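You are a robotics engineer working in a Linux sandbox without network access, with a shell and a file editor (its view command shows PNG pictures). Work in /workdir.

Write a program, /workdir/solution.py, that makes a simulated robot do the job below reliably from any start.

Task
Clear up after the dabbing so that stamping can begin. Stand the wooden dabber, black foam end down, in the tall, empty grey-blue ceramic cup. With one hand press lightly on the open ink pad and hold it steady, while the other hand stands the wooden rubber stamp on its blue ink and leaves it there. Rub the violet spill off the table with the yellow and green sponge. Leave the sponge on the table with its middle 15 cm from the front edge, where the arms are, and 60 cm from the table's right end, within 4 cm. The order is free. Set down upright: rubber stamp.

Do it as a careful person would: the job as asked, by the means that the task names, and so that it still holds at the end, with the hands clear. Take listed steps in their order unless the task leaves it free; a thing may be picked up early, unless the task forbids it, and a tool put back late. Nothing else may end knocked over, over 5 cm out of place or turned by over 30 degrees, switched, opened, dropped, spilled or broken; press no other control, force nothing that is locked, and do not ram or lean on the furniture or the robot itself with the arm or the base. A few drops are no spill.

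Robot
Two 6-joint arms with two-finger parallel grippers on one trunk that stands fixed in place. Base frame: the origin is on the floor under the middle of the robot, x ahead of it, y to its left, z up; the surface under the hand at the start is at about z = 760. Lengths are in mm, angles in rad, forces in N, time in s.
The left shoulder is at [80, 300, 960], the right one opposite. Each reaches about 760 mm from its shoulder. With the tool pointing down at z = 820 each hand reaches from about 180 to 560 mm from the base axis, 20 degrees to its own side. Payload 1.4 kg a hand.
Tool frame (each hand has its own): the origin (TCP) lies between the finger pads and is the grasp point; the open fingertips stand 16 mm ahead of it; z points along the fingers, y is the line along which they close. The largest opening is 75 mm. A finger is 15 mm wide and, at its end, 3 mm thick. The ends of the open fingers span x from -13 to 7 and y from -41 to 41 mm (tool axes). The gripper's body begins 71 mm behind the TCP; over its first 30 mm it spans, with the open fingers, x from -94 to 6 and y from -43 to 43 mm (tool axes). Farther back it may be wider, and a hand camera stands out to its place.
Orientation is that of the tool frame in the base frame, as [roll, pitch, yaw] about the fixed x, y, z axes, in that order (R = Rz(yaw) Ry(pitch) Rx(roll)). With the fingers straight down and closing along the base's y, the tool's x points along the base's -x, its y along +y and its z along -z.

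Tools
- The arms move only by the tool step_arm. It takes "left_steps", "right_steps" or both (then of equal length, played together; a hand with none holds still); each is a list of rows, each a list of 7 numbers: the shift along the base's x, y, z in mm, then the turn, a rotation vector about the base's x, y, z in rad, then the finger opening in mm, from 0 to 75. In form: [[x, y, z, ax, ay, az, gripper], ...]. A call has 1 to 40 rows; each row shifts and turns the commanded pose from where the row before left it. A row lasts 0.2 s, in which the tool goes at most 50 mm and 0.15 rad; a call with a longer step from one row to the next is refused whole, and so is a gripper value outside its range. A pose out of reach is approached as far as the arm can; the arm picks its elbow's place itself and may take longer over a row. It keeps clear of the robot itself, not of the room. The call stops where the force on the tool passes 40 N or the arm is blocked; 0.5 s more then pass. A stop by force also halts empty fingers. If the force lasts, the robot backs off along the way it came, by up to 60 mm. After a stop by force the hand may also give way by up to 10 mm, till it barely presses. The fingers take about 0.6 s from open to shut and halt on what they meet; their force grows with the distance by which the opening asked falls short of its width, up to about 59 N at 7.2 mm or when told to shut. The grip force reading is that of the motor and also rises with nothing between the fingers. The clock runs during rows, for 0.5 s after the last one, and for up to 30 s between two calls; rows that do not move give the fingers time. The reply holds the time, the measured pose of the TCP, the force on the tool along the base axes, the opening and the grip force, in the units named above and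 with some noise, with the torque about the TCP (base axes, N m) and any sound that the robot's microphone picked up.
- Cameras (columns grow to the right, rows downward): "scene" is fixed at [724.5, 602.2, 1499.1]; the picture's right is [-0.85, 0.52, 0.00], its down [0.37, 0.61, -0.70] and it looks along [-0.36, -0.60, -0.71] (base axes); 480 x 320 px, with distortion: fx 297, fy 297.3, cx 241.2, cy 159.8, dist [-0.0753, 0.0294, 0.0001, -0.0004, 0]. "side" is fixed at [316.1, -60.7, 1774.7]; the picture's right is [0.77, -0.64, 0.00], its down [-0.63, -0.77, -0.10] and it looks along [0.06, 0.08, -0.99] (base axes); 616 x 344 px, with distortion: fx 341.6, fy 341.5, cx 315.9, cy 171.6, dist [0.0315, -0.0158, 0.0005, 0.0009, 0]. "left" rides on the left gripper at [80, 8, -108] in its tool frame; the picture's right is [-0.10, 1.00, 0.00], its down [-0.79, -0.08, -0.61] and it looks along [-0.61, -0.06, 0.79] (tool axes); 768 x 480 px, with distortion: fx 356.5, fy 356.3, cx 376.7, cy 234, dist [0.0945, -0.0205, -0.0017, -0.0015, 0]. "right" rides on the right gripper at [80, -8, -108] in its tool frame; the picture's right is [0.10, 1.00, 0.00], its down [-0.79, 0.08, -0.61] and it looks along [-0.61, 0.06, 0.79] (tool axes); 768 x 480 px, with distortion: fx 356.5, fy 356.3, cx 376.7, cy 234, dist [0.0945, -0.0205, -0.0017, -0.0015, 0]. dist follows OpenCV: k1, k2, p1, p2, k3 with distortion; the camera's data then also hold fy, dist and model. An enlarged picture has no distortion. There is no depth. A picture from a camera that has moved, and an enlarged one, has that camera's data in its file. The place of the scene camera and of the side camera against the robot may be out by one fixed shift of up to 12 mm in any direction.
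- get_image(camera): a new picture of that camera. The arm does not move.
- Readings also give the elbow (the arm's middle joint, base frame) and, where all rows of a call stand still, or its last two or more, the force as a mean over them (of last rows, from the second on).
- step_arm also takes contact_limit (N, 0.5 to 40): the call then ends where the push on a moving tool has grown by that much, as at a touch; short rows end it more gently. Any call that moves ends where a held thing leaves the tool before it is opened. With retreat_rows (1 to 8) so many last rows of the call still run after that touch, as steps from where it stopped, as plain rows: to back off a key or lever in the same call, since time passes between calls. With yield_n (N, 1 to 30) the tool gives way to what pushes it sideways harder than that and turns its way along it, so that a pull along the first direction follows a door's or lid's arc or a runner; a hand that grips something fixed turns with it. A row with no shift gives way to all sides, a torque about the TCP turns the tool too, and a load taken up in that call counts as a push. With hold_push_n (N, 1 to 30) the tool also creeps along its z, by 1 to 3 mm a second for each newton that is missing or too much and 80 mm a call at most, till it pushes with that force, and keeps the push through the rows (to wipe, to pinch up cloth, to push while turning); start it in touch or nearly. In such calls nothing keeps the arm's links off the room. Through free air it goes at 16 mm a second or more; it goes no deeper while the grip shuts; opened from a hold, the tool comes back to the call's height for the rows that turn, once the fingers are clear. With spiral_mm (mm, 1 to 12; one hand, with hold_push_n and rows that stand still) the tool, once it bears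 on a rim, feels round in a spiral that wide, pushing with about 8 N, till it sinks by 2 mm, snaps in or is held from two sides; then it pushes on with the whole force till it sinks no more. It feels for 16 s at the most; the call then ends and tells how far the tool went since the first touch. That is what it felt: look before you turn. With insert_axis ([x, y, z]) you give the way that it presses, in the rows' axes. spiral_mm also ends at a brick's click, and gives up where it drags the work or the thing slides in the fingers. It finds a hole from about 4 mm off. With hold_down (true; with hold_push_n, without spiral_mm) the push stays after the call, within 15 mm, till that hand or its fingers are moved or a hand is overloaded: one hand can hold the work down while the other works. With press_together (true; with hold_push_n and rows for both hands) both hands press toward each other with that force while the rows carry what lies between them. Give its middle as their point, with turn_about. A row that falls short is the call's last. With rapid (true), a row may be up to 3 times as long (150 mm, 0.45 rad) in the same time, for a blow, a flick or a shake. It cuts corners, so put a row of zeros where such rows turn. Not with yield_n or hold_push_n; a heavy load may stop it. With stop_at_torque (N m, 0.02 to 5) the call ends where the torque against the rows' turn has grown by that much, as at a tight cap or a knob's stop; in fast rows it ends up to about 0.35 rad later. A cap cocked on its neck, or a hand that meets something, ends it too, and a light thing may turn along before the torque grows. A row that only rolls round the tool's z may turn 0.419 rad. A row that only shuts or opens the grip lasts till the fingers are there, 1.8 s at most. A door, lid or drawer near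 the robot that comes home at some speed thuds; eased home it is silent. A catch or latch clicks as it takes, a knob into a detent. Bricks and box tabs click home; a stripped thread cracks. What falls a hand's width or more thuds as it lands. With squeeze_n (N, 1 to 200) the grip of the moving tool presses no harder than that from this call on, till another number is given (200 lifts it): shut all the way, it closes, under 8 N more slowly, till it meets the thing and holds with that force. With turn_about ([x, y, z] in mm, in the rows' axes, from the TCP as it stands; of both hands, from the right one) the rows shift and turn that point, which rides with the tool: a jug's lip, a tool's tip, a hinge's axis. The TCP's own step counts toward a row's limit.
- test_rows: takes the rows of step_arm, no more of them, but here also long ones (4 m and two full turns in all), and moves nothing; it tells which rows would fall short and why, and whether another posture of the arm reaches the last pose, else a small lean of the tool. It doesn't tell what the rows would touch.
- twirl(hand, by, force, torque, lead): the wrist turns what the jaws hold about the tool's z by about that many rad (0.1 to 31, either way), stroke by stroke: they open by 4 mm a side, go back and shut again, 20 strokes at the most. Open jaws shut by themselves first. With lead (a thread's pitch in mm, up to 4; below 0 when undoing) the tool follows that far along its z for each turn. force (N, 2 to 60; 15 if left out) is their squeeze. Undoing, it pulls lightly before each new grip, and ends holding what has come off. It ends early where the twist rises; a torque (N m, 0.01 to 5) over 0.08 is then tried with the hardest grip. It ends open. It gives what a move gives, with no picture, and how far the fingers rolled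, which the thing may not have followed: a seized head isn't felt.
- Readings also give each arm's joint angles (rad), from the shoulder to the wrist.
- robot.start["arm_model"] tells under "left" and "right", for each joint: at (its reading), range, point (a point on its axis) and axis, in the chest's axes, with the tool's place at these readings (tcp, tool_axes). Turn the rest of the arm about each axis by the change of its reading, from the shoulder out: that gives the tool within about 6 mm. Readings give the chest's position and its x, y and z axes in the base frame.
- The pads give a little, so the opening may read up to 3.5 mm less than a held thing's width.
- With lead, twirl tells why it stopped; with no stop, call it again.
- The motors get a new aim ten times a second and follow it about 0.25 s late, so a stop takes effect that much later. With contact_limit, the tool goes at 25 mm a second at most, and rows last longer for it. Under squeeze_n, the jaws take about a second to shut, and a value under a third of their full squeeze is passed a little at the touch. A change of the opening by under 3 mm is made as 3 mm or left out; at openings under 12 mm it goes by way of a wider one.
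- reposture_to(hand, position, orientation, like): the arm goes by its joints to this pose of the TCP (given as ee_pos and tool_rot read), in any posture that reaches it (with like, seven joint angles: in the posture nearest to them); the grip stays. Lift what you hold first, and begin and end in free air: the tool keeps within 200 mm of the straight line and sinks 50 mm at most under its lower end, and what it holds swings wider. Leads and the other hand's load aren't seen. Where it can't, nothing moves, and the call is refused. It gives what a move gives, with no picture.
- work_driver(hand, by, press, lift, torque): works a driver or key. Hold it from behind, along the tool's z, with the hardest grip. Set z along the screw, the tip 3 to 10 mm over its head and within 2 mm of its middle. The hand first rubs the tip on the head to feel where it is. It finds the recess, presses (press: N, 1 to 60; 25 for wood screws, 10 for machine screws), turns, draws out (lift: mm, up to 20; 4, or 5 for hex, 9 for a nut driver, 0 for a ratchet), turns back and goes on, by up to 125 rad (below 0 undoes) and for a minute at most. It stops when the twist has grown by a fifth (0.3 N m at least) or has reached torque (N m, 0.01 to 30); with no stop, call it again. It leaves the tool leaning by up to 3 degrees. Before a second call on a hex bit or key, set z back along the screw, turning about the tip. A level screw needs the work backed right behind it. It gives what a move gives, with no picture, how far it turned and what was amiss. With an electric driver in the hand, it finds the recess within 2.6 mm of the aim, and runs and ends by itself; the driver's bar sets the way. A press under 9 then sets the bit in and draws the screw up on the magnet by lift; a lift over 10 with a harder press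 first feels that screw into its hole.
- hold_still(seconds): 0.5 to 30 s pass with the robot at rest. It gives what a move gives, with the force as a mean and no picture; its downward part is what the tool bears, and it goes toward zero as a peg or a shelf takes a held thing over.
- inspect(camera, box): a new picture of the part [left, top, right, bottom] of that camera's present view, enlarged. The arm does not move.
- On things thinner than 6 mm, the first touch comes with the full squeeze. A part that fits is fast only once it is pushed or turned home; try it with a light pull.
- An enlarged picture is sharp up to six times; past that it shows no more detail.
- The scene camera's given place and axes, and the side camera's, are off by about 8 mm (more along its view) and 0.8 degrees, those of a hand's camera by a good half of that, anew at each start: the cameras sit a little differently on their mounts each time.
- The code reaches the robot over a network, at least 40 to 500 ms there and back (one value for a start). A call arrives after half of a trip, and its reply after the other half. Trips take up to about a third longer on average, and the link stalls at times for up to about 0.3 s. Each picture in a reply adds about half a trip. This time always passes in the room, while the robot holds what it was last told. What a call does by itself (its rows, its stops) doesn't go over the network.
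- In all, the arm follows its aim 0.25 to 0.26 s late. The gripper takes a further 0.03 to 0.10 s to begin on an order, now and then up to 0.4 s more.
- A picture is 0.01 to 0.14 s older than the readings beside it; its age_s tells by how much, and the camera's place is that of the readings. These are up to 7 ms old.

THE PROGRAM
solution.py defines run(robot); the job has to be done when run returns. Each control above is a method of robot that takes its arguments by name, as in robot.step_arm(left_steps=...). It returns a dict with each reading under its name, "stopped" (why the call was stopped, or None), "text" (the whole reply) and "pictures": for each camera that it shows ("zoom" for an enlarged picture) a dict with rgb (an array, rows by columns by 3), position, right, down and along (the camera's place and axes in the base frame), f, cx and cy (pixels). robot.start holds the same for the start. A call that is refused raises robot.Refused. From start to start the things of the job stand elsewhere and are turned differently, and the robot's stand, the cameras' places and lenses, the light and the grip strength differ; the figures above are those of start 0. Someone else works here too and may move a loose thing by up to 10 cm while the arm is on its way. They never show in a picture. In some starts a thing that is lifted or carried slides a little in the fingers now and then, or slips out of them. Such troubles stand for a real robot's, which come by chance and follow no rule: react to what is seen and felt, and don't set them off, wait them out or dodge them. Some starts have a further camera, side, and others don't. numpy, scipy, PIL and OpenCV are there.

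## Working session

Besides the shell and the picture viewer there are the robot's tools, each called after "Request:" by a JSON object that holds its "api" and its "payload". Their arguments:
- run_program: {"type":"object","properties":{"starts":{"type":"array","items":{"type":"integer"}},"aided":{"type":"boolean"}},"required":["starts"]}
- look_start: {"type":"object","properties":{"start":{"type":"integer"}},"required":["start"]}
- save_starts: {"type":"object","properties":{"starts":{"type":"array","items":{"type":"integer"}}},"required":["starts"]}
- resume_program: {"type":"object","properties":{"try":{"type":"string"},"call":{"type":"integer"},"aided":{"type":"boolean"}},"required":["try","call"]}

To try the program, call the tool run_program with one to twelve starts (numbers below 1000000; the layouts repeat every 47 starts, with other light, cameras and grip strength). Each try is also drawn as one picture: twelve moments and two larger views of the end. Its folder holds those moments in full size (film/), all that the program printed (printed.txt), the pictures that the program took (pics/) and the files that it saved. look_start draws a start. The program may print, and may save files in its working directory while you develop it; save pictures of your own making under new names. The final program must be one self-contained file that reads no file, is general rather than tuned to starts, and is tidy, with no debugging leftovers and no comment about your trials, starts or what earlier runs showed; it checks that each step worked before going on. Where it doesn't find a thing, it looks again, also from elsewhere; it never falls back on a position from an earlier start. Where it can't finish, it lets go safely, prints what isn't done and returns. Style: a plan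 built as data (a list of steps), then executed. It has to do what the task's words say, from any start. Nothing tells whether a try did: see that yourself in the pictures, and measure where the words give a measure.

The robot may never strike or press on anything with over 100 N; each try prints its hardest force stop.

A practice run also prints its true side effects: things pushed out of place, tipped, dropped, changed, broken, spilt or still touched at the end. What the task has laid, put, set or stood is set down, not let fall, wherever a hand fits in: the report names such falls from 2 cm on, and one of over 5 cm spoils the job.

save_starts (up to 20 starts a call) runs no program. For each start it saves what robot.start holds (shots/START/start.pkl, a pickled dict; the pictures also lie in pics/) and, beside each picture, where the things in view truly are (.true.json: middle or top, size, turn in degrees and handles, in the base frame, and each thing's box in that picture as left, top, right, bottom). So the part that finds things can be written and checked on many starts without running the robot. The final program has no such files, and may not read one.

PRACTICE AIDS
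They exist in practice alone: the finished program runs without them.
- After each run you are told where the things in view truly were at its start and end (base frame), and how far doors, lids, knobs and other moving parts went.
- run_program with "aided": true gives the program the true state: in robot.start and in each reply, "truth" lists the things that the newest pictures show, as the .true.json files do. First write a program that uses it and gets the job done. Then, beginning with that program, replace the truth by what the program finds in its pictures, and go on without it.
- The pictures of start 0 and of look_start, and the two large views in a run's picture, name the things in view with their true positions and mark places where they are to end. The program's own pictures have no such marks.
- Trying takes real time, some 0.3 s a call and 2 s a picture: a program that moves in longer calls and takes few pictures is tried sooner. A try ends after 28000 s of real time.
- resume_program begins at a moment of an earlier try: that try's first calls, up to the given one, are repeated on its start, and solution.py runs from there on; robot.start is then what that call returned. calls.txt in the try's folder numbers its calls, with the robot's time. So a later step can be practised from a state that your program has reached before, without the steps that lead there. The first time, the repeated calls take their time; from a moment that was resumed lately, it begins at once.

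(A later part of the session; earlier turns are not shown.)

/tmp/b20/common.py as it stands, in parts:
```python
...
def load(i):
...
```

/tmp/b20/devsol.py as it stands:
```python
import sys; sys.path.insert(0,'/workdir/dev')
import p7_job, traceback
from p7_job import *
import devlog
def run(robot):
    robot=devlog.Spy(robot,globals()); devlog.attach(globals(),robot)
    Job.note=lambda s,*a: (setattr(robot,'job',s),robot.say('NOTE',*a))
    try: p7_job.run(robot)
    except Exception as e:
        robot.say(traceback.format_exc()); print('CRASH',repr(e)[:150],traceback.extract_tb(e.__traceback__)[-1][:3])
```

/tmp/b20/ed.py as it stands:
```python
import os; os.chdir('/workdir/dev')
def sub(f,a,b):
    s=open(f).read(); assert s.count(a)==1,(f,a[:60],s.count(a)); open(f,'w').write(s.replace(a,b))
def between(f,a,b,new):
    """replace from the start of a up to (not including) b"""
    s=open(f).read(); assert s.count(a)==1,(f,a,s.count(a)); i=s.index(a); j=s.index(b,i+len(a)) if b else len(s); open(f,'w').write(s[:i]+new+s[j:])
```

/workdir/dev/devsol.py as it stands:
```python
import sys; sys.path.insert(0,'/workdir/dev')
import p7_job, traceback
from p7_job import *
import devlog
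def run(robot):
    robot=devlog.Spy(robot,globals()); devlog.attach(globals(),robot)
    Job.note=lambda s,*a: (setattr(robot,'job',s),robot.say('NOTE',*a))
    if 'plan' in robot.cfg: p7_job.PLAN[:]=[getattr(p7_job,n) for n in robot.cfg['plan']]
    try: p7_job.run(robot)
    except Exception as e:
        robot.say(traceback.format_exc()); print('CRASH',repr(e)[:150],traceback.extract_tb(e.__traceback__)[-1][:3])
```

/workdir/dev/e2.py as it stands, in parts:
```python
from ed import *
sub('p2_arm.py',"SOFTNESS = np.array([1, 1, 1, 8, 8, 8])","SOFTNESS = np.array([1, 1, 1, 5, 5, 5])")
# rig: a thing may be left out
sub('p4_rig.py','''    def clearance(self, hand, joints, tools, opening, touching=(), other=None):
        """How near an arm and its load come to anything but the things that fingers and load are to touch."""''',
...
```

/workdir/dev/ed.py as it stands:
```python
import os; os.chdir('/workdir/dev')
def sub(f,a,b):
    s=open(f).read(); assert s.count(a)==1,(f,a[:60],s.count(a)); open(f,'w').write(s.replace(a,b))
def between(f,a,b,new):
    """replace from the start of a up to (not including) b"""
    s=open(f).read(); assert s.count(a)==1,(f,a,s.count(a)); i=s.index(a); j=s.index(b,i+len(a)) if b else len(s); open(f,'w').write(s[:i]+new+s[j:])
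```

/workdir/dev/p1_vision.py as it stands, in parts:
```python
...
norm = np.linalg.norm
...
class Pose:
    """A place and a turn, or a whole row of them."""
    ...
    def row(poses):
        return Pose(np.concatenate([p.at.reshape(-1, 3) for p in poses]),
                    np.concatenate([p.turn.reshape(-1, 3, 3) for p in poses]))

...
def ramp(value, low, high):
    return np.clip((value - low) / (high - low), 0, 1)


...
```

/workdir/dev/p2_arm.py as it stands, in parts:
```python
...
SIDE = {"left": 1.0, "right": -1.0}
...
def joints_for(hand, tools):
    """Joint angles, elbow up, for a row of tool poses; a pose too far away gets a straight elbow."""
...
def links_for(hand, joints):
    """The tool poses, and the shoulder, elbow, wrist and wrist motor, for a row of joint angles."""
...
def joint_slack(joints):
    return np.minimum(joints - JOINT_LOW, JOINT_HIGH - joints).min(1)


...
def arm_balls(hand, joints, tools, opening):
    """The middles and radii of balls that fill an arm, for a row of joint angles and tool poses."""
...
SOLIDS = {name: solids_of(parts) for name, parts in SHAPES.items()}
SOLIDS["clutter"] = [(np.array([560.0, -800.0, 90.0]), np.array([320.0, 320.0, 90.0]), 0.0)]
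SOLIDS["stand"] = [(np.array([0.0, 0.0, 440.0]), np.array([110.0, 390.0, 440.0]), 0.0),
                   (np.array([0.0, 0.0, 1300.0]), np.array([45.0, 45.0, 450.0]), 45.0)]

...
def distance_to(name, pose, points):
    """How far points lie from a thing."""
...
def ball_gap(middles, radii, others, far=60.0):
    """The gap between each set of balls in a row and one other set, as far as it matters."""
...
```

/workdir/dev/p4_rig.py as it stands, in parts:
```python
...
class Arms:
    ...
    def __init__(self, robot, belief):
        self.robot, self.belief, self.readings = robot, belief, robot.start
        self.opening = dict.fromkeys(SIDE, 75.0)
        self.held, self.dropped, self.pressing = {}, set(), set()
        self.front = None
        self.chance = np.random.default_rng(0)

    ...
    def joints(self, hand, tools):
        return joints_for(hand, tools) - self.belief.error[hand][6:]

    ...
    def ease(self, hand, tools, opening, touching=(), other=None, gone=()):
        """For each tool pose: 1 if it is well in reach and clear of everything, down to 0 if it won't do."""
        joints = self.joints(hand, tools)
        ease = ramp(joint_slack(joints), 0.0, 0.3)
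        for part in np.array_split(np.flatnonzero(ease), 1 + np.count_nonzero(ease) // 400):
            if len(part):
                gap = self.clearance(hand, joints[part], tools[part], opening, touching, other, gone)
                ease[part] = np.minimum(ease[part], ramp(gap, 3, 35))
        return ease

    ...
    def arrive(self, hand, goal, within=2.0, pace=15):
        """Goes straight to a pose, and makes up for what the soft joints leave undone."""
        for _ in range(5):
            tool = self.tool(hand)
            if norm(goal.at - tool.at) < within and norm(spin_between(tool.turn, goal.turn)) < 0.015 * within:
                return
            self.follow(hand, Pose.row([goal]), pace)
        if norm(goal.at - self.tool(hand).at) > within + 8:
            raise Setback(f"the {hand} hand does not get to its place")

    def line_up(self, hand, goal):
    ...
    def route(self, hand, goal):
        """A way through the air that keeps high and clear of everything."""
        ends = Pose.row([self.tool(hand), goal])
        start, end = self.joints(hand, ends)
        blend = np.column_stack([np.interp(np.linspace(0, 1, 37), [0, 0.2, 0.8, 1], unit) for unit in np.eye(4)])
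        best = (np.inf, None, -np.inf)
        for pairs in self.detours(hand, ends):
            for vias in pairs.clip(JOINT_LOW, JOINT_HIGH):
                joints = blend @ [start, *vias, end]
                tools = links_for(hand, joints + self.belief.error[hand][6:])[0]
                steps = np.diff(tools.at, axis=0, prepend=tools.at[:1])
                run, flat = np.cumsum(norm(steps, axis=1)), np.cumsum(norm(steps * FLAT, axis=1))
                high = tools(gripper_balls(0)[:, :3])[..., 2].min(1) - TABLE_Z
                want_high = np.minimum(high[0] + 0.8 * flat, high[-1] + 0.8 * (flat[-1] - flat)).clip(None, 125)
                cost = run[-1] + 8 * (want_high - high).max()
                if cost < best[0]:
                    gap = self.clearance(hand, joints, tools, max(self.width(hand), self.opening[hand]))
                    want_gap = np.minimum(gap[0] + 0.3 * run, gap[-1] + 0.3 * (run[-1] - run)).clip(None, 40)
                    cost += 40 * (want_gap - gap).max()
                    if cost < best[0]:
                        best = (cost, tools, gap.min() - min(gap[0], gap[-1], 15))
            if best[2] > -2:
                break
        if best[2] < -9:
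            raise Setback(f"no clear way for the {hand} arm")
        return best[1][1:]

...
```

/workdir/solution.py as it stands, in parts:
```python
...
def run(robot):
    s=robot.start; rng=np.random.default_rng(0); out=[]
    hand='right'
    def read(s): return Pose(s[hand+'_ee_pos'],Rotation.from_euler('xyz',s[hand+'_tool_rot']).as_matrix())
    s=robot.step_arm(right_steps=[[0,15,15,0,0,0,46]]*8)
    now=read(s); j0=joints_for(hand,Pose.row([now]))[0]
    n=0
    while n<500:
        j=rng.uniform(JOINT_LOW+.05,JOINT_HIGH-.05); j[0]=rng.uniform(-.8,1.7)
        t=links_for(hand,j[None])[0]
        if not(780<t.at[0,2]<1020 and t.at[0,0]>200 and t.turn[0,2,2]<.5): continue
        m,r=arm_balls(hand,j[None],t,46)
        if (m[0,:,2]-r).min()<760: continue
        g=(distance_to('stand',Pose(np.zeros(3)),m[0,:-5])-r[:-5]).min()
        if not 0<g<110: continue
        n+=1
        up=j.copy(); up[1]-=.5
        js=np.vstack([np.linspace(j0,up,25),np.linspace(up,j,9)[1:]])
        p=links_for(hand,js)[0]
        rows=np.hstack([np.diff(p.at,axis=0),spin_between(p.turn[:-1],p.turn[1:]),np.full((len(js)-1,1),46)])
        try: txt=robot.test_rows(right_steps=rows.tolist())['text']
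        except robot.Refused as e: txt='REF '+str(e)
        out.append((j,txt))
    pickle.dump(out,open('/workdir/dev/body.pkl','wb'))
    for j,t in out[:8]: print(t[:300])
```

```bash
cd /workdir/dev && cp devsol.py ../solution.py && cat > t32.py <<'E'
from p2_arm import *
import pickle,collections,re
np.set_printoptions(suppress=True,precision=1,linewidth=200)
out=pickle.load(open('body.pkl','rb'))
print(collections.Counter(re.sub(r'[-\d.]+','#',t)[:110] for j,t in out).most_common(8))
J=np.array([j for j,t in out]); bad=np.array(["body" in t and '32' in t.split('(')[0] or 'no clear' in t for j,t in out])
T=links_for('right',J)[0]; m,r=arm_balls('right',J,T,46)
d=distance_to('stand',Pose(np.zeros(3)),m[:,:-5])-r[:-5]
k=d.argmin(1); g=d.min(1)
for i in np.argsort(g):
    if bad[i] or 'body' in out[i][1]: print('%.0f'%g[i],k[i],m[i,k[i]],r[k[i]],out[i][1][28:130])
print('ok:')
for i in np.argsort(g)[:60]:
    if out[i][1].startswith('every'): print('%.0f'%g[i],k[i],m[i,k[i]],r[k[i]])
t=Pose.row([Pose([309.9,51.5,902.7],Rotation.from_euler('xyz',[3.073,1.112,2.936]).as_matrix())]); j=joints_for('right',t); m,r=arm_balls('right',j,t,46)
d=(distance_to('stand',Pose(np.zeros(3)),m[:,:-5])-r[:-5])[0]; print(len(d),[(k,m[0,k],d[k].round()) for k in np.argsort(d)[:4]])
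E
python3 t32.py
```

```text
[('every row is in reach', 397), ("right hand would fall short: row # (row #: the arm would meet the robot's body; short by # mm and # rad; no cl", 14), ("right hand would fall short: row #, # (row #: the arm would meet the robot's body; short by # mm and # rad; no", 10), ("right hand would fall short: row #, #, # (row #: the arm would meet the robot's body; short by # mm and # rad;", 9), ("right hand would fall short: row #, #, #, # (row #: the arm would meet the robot's body; short by # mm and # r", 7), ('right hand would fall short: row #, #, #, #, #, #, #, # (row #: the arm would meet the other arm; short by # m', 5), ("right hand would fall short: row #, #, #, #, #, # (row #: the arm would meet the robot's body; short by # mm a", 5), ("right hand would fall short: row #, #, #, #, #, #, #, #, # (row #: the arm would meet the robot's body; short ", 5)]
0 55 [132.1  80.8 876.3] 22.0  row 26, 27, 28, 29, 30, 31, 32 (row 26: the arm would meet the other arm; short by 10.0 mm and 0.017 
0 56 [ 144.5 -106.   904.4] 42.0  row 27, 28, 29, 30, 31, 32 (row 27: the arm would meet the robot's body; short by 6.0 mm and 0.035 ra
1 56 [151.7  53.4 890.4] 42.0  row 29, 30, 31, 32 (row 29: the arm would meet the robot's body; short by 11.0 mm and 0.052 rad; no c
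1 56 [ 143.5 -102.   907.6] 42.0  row 27, 28, 29, 30, 31, 32 (row 27: the arm would meet the robot's body; short by 8.0 mm and 0.07 rad
3 55 [ 101.4 -299.7  905.5] 22.0  row 23, 24, 25, 26, 27, 28, 29, 30, 31, 32 (row 23: the arm would meet the robot's body; short by 7.0
4 57 [ 157.8 -136.5  900. ] 48.0  row 31, 32 (row 31: the arm would meet the robot's body; short by 4.0 mm and 0.017 rad; no clear post
6 37 [ 127.3 -233.4  889. ] 14.0  row 24, 25, 26, 27, 28, 29, 30, 31, 32 (row 24: the arm would meet the robot's body; short by 5.0 mm 
6 46 [132.9 258.9 873.9] 17.0  row 19, 20, 21, 22, 23, 24, 25, 26, 27, 28, 29, 30, 31, 32 (row 19: the arm would meet the other arm;
6 55 [ 138.1 -268.9  852.9] 22.0  row 29, 30, 31, 32 (row 29: the arm would meet the robot's body; short by 8.0 mm and 0.035 rad; no cl
7 55 [139. -22. 816.] 22.0  row 29, 30, 31, 32 (row 29: the arm would meet the robot's body; short by 3.0 mm and 0.0 rad; no clea
9 55 [ 141.  -261.5  857.7] 22.0  row 32 (row 32: the arm would meet the robot's body; short by 14.0 mm and 0.07 rad; no clear posture 
10 55 [142.1 104.8 817.6] 22.0  row 31, 32 (row 31: the arm would meet the robot's body; short by 25.0 mm and 0.052 rad; no clear pos
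11 55 [ 143.2 -109.5  823.5] 22.0  row 29, 30, 31, 32 (row 29: the arm would meet the robot's body; short by 10.0 mm and 0.035 rad; no c
11 56 [ 163.5 -195.4  815.2] 42.0  row 23, 24, 29, 32 (row 23: the arm would meet the robot's body; short by 5.0 mm and 0.087 rad; no cl
12 57 [169.5 182.1 826.3] 48.0  row 16, 17, 18, 19, 20, 21, 22, 23, 24, 26, 27, 32 (row 16: the arm would meet the other arm; short b
12 55 [138.1 214.1 898.7] 22.0  row 17, 18, 19, 20, 21, 22, 23, 24, 25, 26, 27, 28, 29, 30, 31, 32 (row 17: the arm would meet the ot
13 48 [130.7  34.  921.1] 33.0  row 31, 32 (row 31: the arm would meet the robot's body; short by 17.0 mm and 0.052 rad; no clear pos
14 55 [145.5 -81.9 804.5] 22.0  row 28, 29, 30, 31, 32 (row 28: the arm would meet the robot's body; short by 19.0 mm and 0.052 rad; 
14 55 [141.6 322.7 896.6] 22.0  row 20, 21, 22, 23, 24, 25, 26, 27, 28, 29, 30, 31, 32 (row 20: the arm would meet the other arm; sho
14 55 [ 145.9 -279.6  847.2] 22.0  row 28, 29, 30, 31, 32 (row 28: the arm would meet the robot's body; short by 9.0 mm and 0.052 rad; n
16 49 [146.8 270.5 912.3] 33.0  row 18, 19, 20, 21, 22, 23, 24, 25, 26, 27, 28, 29, 30, 31, 32 (row 18: the arm would meet the other 
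17 50 [147.1  97.  853.5] 20.0  row 30, 31, 32 (row 30: the arm would meet the robot's body; short by 22.0 mm and 0.052 rad; no clear
18 55 [ 150.2 -265.9  860.1] 22.0  row 31, 32 (row 31: the arm would meet the robot's body; short by 11.0 mm and 0.07 rad; no clear post
18 55 [ 135.  -272.2  911.6] 22.0  row 24, 25, 26, 27, 28, 29, 30, 31, 32 (row 24: the arm would meet the robot's body; short by 4.0 mm 
18 37 [ 142.5 -261.1  856.4] 14.0  row 28, 29, 30, 31, 32 (row 28: the arm would meet the robot's body; short by 7.0 mm and 0.052 rad; n
19 37 [ 143.3 -146.8  862.7] 14.0  row 30, 31, 32 (row 30: the arm would meet the robot's body; short by 3.0 mm and 0.017 rad; no clear 
20 57 [177.5  24.6 874.5] 48.0  row 31, 32 (row 31: the arm would meet the robot's body; short by 4.0 mm and 0.0 rad; no clear postur
20 55 [151.8 121.5 843.4] 22.0  row 32 (row 32: the arm would meet the robot's body; short by 23.0 mm and 0.052 rad; no clear posture
21 55 [ 153.  -135.9  856.4] 22.0  row 32 (row 32: the arm would meet the robot's body; short by 10.0 mm and 0.035 rad; no clear posture
21 55 [ 116.9 -242.1  922.6] 22.0  row 25, 26, 27, 28, 29, 30, 31, 32 (row 25: the arm would meet the robot's body; short by 4.0 mm and 
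22 29 [ 143.4 -242.6  889.5] 13.0  row 32 (row 32: the arm would meet the robot's body; short by 7.0 mm and 0.035 rad; no clear posture 
22 55 [154.   85.4 856.4] 22.0  row 32 (row 32: the arm would meet the robot's body; short by 7.0 mm and 0.017 rad; no clear posture 
23 37 [ 147.  -221.6  827.6] 14.0  row 27, 28, 29, 30, 31, 32 (row 27: the arm would meet the robot's body; short by 6.0 mm and 0.035 ra
24 55 [114.  267.9 925.4] 22.0  row 21, 22, 23, 24, 25, 26, 27, 28, 29 (row 21: the arm would meet the other arm; short by 8.0 mm and
24 29 [146.7 -71.2 852.7] 13.0  row 31, 32 (row 31: the arm would meet the robot's body; short by 19.0 mm and 0.052 rad; no clear pos
24 55 [ 114.6 -283.4  925.5] 22.0  row 21, 22, 23, 24, 27, 28, 29, 30, 31, 32 (row 21: the arm would meet the robot's body; short by 9.0
25 55 [ 112.6 -352.1  926.5] 22.0  row 22, 23, 24, 25, 26, 27, 28, 29, 30, 31, 32 (row 22: the arm would meet the robot's body; short by
25 55 [ 156.9 -183.2  835.7] 22.0  row 30, 31, 32 (row 30: the arm would meet the robot's body; short by 15.0 mm and 0.052 rad; no clear
25 49 [163.8   1.3 902.6] 33.0  row 30, 31, 32 (row 30: the arm would meet the robot's body; short by 4.0 mm and 0.017 rad; no clear 
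26 49 [168.8 135.7 883.1] 33.0  row 30, 31, 32 (row 30: the arm would meet the robot's body; short by 8.0 mm and 0.017 rad; no clear 
27 50 [ 155.9 -274.8  891.6] 20.0  row 32 (row 32: the arm would meet the robot's body; short by 6.0 mm and 0.07 rad; no clear posture r
28 57 [ 152.6 -129.7  943.3] 48.0  row 32 (row 32: the arm would meet the robot's body; short by 5.0 mm and 0.017 rad; no clear posture 
29 50 [ 159.1 -282.3  882.9] 20.0  row 31, 32 (row 31: the arm would meet the robot's body; short by 8.0 mm and 0.07 rad; no clear postu
31 37 [ 154.6 -266.4  873. ] 14.0  row 31, 32 (row 31: the arm would meet the robot's body; short by 9.0 mm and 0.052 rad; no clear post
32 36 [ 156.3 -383.1  860.1] 14.0  row 31, 32 (row 31: the arm would meet the robot's body; short by 11.0 mm and 0.07 rad; no clear post
33 55 [ 118.5 -336.5  934.6] 22.0  row 24, 25, 26, 27, 28, 29, 30, 31, 32 (row 24: the arm would meet the robot's body; short by 12.0 mm
34 55 [  97.7 -235.5  935.8] 22.0  row 22, 23, 24, 25, 26, 27, 28, 29, 30, 31 (row 22: the arm would meet the robot's body; short by 6.0
34 56 [ 185.3 -110.4  892.1] 42.0  row 32 (row 32: the arm would meet the robot's body; short by 5.0 mm and 0.052 rad; no clear posture 
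34 55 [ 166.4 -153.3  784.1] 22.0  row 29, 30, 31, 32 (row 29: the arm would meet the robot's body; short by 3.0 mm and 0.017 rad; no cl
36 55 [ 108.6 -255.1  937.6] 22.0  row 22, 23, 24, 26, 27, 28, 29, 30, 31, 32 (row 22: the arm would meet the robot's body; short by 10.
37 37 [ 135.8 -257.2  923.5] 14.0  row 28, 30, 31, 32 (row 28: the arm would meet the robot's body; short by 2.0 mm and 0.07 rad; no cle
38 37 [162.4   0.9 880.1] 14.0  row 32 (row 32: the arm would meet the robot's body; short by 4.0 mm and 0.017 rad; no clear posture 
40 44 [ 151.6 -263.5  919. ] 17.0  row 23, 24, 26, 27, 28, 29, 30, 31, 32 (row 23: the arm would meet the robot's body; short by 7.0 mm 
42 55 [ 173.7 -163.5  844.4] 22.0  row 32 (row 32: the arm would meet the robot's body; short by 9.0 mm and 0.035 rad; no clear posture 
43 55 [ 175.  -357.2  811.4] 22.0  row 32 (row 32: the arm would meet the robot's body; short by 16.0 mm and 0.07 rad; no clear posture 
44 55 [175.7  50.  841.4] 22.0  row 32 (row 32: the arm would meet the robot's body; short by 18.0 mm and 0.052 rad; no clear posture
44 55 [ 136.8 -294.   940.3] 22.0  row 24, 28, 29, 30, 31, 32 (row 24: the arm would meet the robot's body; short by 10.0 mm and 0.035 r
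44 37 [ 168.4 -300.   852. ] 14.0  row 30, 31, 32 (row 30: the arm would meet the robot's body; short by 11.0 mm and 0.07 rad; no clear 
47 29 [ 129.  -345.6  936.4] 13.0  row 21, 23, 24, 25, 26, 27, 28, 29, 30, 31, 32 (row 21: joint 4 at its end (1 is at the shoulder); sh
47 31 [ 146.5 -225.3  928.7] 14.0  row 19, 20, 21, 22, 23, 24, 28, 29, 30, 31, 32 (row 19: the arm would meet the robot's body; short by
47 29 [170.2  60.5 850.4] 13.0  row 32 (row 32: the arm would meet the robot's body; short by 16.0 mm and 0.035 rad; no clear posture
51 55 [183.1 302.8 847.6] 22.0  row 23, 24, 25, 26, 27, 28, 29, 30, 31, 32 (row 23: the arm would meet the other arm; short by 22.0 m
52 57 [209.5 115.4 857.2] 48.0  row 32 (row 32: the arm would meet the robot's body; short by 25.0 mm and 0.052 rad; no clear posture
53 37 [ 177.4 -168.1  820.3] 14.0  row 31, 32 (row 31: the arm would meet the robot's body; short by 14.0 mm and 0.052 rad; no clear pos
55 55 [ 109.6 -225.7  956.7] 22.0  row 24, 25, 26, 27, 28, 29, 30, 31, 32 (row 24: the arm would meet the robot's body; short by 8.0 mm 
65 56 [  42.3 -145.7 1032.9] 42.0  row 22, 23, 24 (row 22: the arm would meet the robot's body; short by 9.0 mm and 0.052 rad; no clear 
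69 46 [ 172.  -300.5  939.1] 17.0  row 25, 26, 27, 28, 29, 30, 31, 32 (row 25: the arm would meet the robot's body; short by 5.0 mm and 
75 37 [185.5 272.5 927.2] 14.0  row 19, 20, 21, 22, 23, 24, 25, 26, 27, 28, 29, 30, 31, 32 (row 19: the arm would meet the other arm;
76 55 [179.5 143.7 948.7] 22.0  row 28, 29, 30, 31, 32 (row 28: the arm would meet the other arm; short by 33.0 mm and 0.07 rad; no c
79 55 [ 108.3 -255.8  980.8] 22.0  row 24, 28, 29, 30, 31, 32 (row 24: the arm would meet the robot's body; short by 7.0 mm and 0.035 ra
79 31 [ 197.6 -276.7  912.4] 14.0  row 22, 23, 24 (row 22: the arm would meet the robot's body; short by 7.0 mm and 0.035 rad; no clear 
81 29 [ 134.3 -272.4  970.7] 13.0  row 26, 27, 28, 29, 30, 31, 32 (row 26: the arm would meet the robot's body; short by 6.0 mm and 0.07
83 55 [ 111.8 -347.   984.6] 22.0  row 22, 23, 24 (row 22: the arm would meet the robot's body; short by 11.0 mm and 0.035 rad; no clear
90 23 [183.1 276.9 952. ] 13.0  row 21, 22, 23, 24, 25, 26, 27, 28, 29, 30, 31, 32 (row 21: the arm would meet the other arm; short b
98 31 [202.9 191.6 942.7] 14.0  row 26, 27, 28, 29, 30, 31 (row 26: the arm would meet the other arm; short by 25.0 mm and 0.052 rad;
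102 57 [ 127.8  148.  1217.2] 48.0  row 29, 30, 31, 32 (row 29: the arm would meet the other arm; short by 21.0 mm and 0.035 rad; no clea
ok:
1 44 [ 123.9 -138.3  892. ] 17.0
2 55 [ 130.  -399.2  888.5] 22.0
3 55 [ 134.8 -206.9  883.8] 22.0
4 55 [136.2 -31.6 879.7] 22.0
5 49 [131.8 -17.2 911.1] 33.0
5 56 [  90.9  -15.  1114. ] 42.0
7 57 [  99.5   -1.3 1011.5] 48.0
7 29 [ 124.5 -142.8  893.5] 13.0
8 55 [ 139.8 -380.7  884.9] 22.0
8 55 [  70.2 -187.   910.4] 22.0
10 37 [ 132.8 -161.1  887.4] 14.0
10 55 [  89.8 -216.2  912.4] 22.0
12 55 [143.9  66.6 864.5] 22.0
13 55 [ 144.8 -378.7  871.5] 22.0
13 55 [ 127.8 -417.9  891.8] 22.0
14 56 [  40.9  -92.6 1050. ] 42.0
14 55 [146.3 -34.1 880.3] 22.0
15 57 [ 107.1   11.4 1060.3] 48.0
15 57 [161.  -44.8 917. ] 48.0
16 50 [ 126.1 -120.2  912.6] 20.0
17 37 [127.4 138.2 905.8] 14.0
18 57 [141.9 -11.6 937.9] 48.0
19 55 [148.5 -92.1 893.7] 22.0
22 55 [146.  150.8 905.8] 22.0
23 55 [ 154.4 -306.4  885.4] 22.0
23 57 [168.8 -49.9 920.2] 48.0
23 55 [ 142.6 -168.6  911.3] 22.0
58 [(np.int64(55), array([171.6,  72.4, 876.9]), np.float64(40.0)), (np.int64(54), array([179.8,  70.5, 898.4]), np.float64(64.0)), (np.int64(53), array([187.2,  69. , 913.6]), np.float64(76.0)), (np.int64(57), array([ 173. ,   41.5, 1084.9]), np.float64(85.0))]
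```

```bash
cd /workdir/dev && cat > t32.py <<'E'
from p2_arm import *
import p2_arm,pickle,collections,re
np.set_printoptions(suppress=True,precision=1,linewidth=200)
out=pickle.load(open('body.pkl','rb'))
keep=[(j,not t.startswith('every')) for j,t in out if t.startswith('every') or ("body" in t and '32 (' in t)]
t=Pose.row([Pose([317,46,890],Rotation.from_euler('xyz',[3.073,1.112,2.936]).as_matrix())])
keep.append((joints_for('right',t)[0],True))
J=np.array([j for j,_ in keep]); bad=np.array([b for _,b in keep])
T=links_for('right',J)[0]; m,r=arm_balls('right',J,T,46); m=m[:,:-5]; r=r[:-5]
res=[]
for hx in (110,130,150,170):
  for top in (850,880,900,920):
    for rb,tb in ((0,0),(50,1000),(70,1000),(85,1010)):
      S=[(np.array([0,0,top/2]),np.array([hx,390,top/2]),0.),(np.array([0,0,1300.]),np.array([45,45,450.]),45.)]
      if rb: S+=[(np.array([60,s*300,tb/2]),np.array([rb,rb,tb/2]),rb) for s in(-1,1)]
      SOLIDS['stand']=S; g=(distance_to('stand',Pose(np.zeros(3)),m)-r).min(1)
      th=np.sort(g[bad])[-3]
      res.append(((g[~bad]<th).sum(),hx,top,rb,tb,round(th),np.sort(g[bad])[-6:],g[-1].round()))
res.sort(key=lambda x:x[0]); print(bad.sum(),(~bad).sum())
for x in res[:8]: print(x)
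E
python3 t32.py
```

```text
59 397
(np.int64(14), 170, 850, 70, 1000, -1, array([-3.8, -2.7, -1.4, -0.8,  0.7,  2.8]), np.float64(-5.0))
(np.int64(26), 150, 850, 50, 1000, 16, array([12.6, 13. , 13.4, 15.6, 16.2, 17.3]), np.float64(10.0))
(np.int64(28), 170, 850, 85, 1010, -1, array([-6.6, -5.4, -2.9, -1.4,  0.7,  2.8]), np.float64(-5.0))
(np.int64(31), 170, 880, 70, 1000, -7, array([-9.4, -8.5, -7.9, -6.6, -3.8, -2.7]), np.float64(-13.0))
(np.int64(33), 150, 850, 70, 1000, 13, array([10. , 12. , 12.1, 13. , 13.4, 15.6]), np.float64(10.0))
(np.int64(37), 170, 850, 50, 1000, 11, array([ 5.1,  8. ,  9.1, 10.6, 16.2, 17.3]), np.float64(-5.0))
(np.int64(40), 170, 880, 85, 1010, -8, array([-14.8, -13.3, -12.8,  -8.5,  -7.9,  -6.6]), np.float64(-13.0))
(np.int64(51), 130, 850, 50, 1000, 32, array([27.5, 28.6, 28.7, 31.9, 33.4, 34.9]), np.float64(29.0))
```

```bash
cd /workdir/dev && cat > t33.py <<'E'
from p2_arm import *
import p2_arm,pickle,collections,re
np.set_printoptions(suppress=True,precision=0,linewidth=200)
out=pickle.load(open('body.pkl','rb'))
keep=[(j,not t.startswith('every')) for j,t in out if t.startswith('every') or ("other arm" in t and '32 (' in t)]
J=np.array([j for j,_ in keep]); bad=np.array([b for _,b in keep])
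T=links_for('right',J)[0]; m,r=arm_balls('right',J,T,46)
L=Pose.row([Pose([396.6,299,886.2],Rotation.from_euler('xyz',[3.136,-.002,3.129]).as_matrix())]); ml,rl=arm_balls('left',joints_for('left',L),L,75)
g=ball_gap(m,r,(ml[0],rl),200)
print(np.sort(g[bad])); print(np.sort(g[~bad])[:20])
E
python3 t33.py; python3 - <<'E'
from ed import *
sub('p2_arm.py','''SOLIDS["stand"] = [(np.array([0.0, 0.0, 440.0]), np.array([110.0, 390.0, 440.0]), 0.0),
                   (np.array([0.0, 0.0, 1300.0]), np.array([45.0, 45.0, 450.0]), 45.0)]''',
'''# The robot's trunk, beam, mast and arm bases, with the room that its own guard keeps round them.
SOLIDS["stand"] = [(np.array([x, y, top / 2]), np.array([deep, wide, top / 2]), corner) for x, y, deep, wide, top, corner in
                   [(0, 0, 168, 390, 850, 0), (0, 0, 110, 390, 880, 0), (0, 0, 45, 45, 1750, 45),
                    (60, 300, 68, 68, 1000, 68), (60, -300, 68, 68, 1000, 68)]]''')
sub('p4_rig.py','''        self.front = None
''','''        self.front, self.blocked = None, {hand: [] for hand in SIDE}
''')
sub('p4_rig.py','''        ease = ramp(joint_slack(joints), 0.0, 0.3)
''','''        ease = ramp(joint_slack(joints), 0.0, 0.3)
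        for known in self.blocked[hand]:
            ease *= ramp(norm(joints - known, axis=1), 0.15, 0.6)
''')
sub('p4_rig.py','''within + 8:
''','''within + 8:
            self.blocked[hand].append(self.joints(hand, Pose.row([goal]))[0])
''')
E
cat fk; ./fk | tail -12
```

```text
[-30 -27 -26 -25 -25 -17 -16 -16 -10  -7  -2   0   1   2   4   6  11  14  16  19  22  32  34  48]
[ 8  9 14 17 26 34 40 52 54 61 65 66 66 71 72 72 79 79 79 81]
#!/bin/bash
export OMP_NUM_THREADS=1 OPENBLAS_NUM_THREADS=1; cd /workdir/dev; python3 fake.py "$@" > fk.out 2>&1; if grep -q Traceback fk.out; then sed -n '/^"""$/,/^"""$/p' fk.out | tail -8; tail -4 fk.out; else cut -c1-230 fk.out; fi
47 of 47
```

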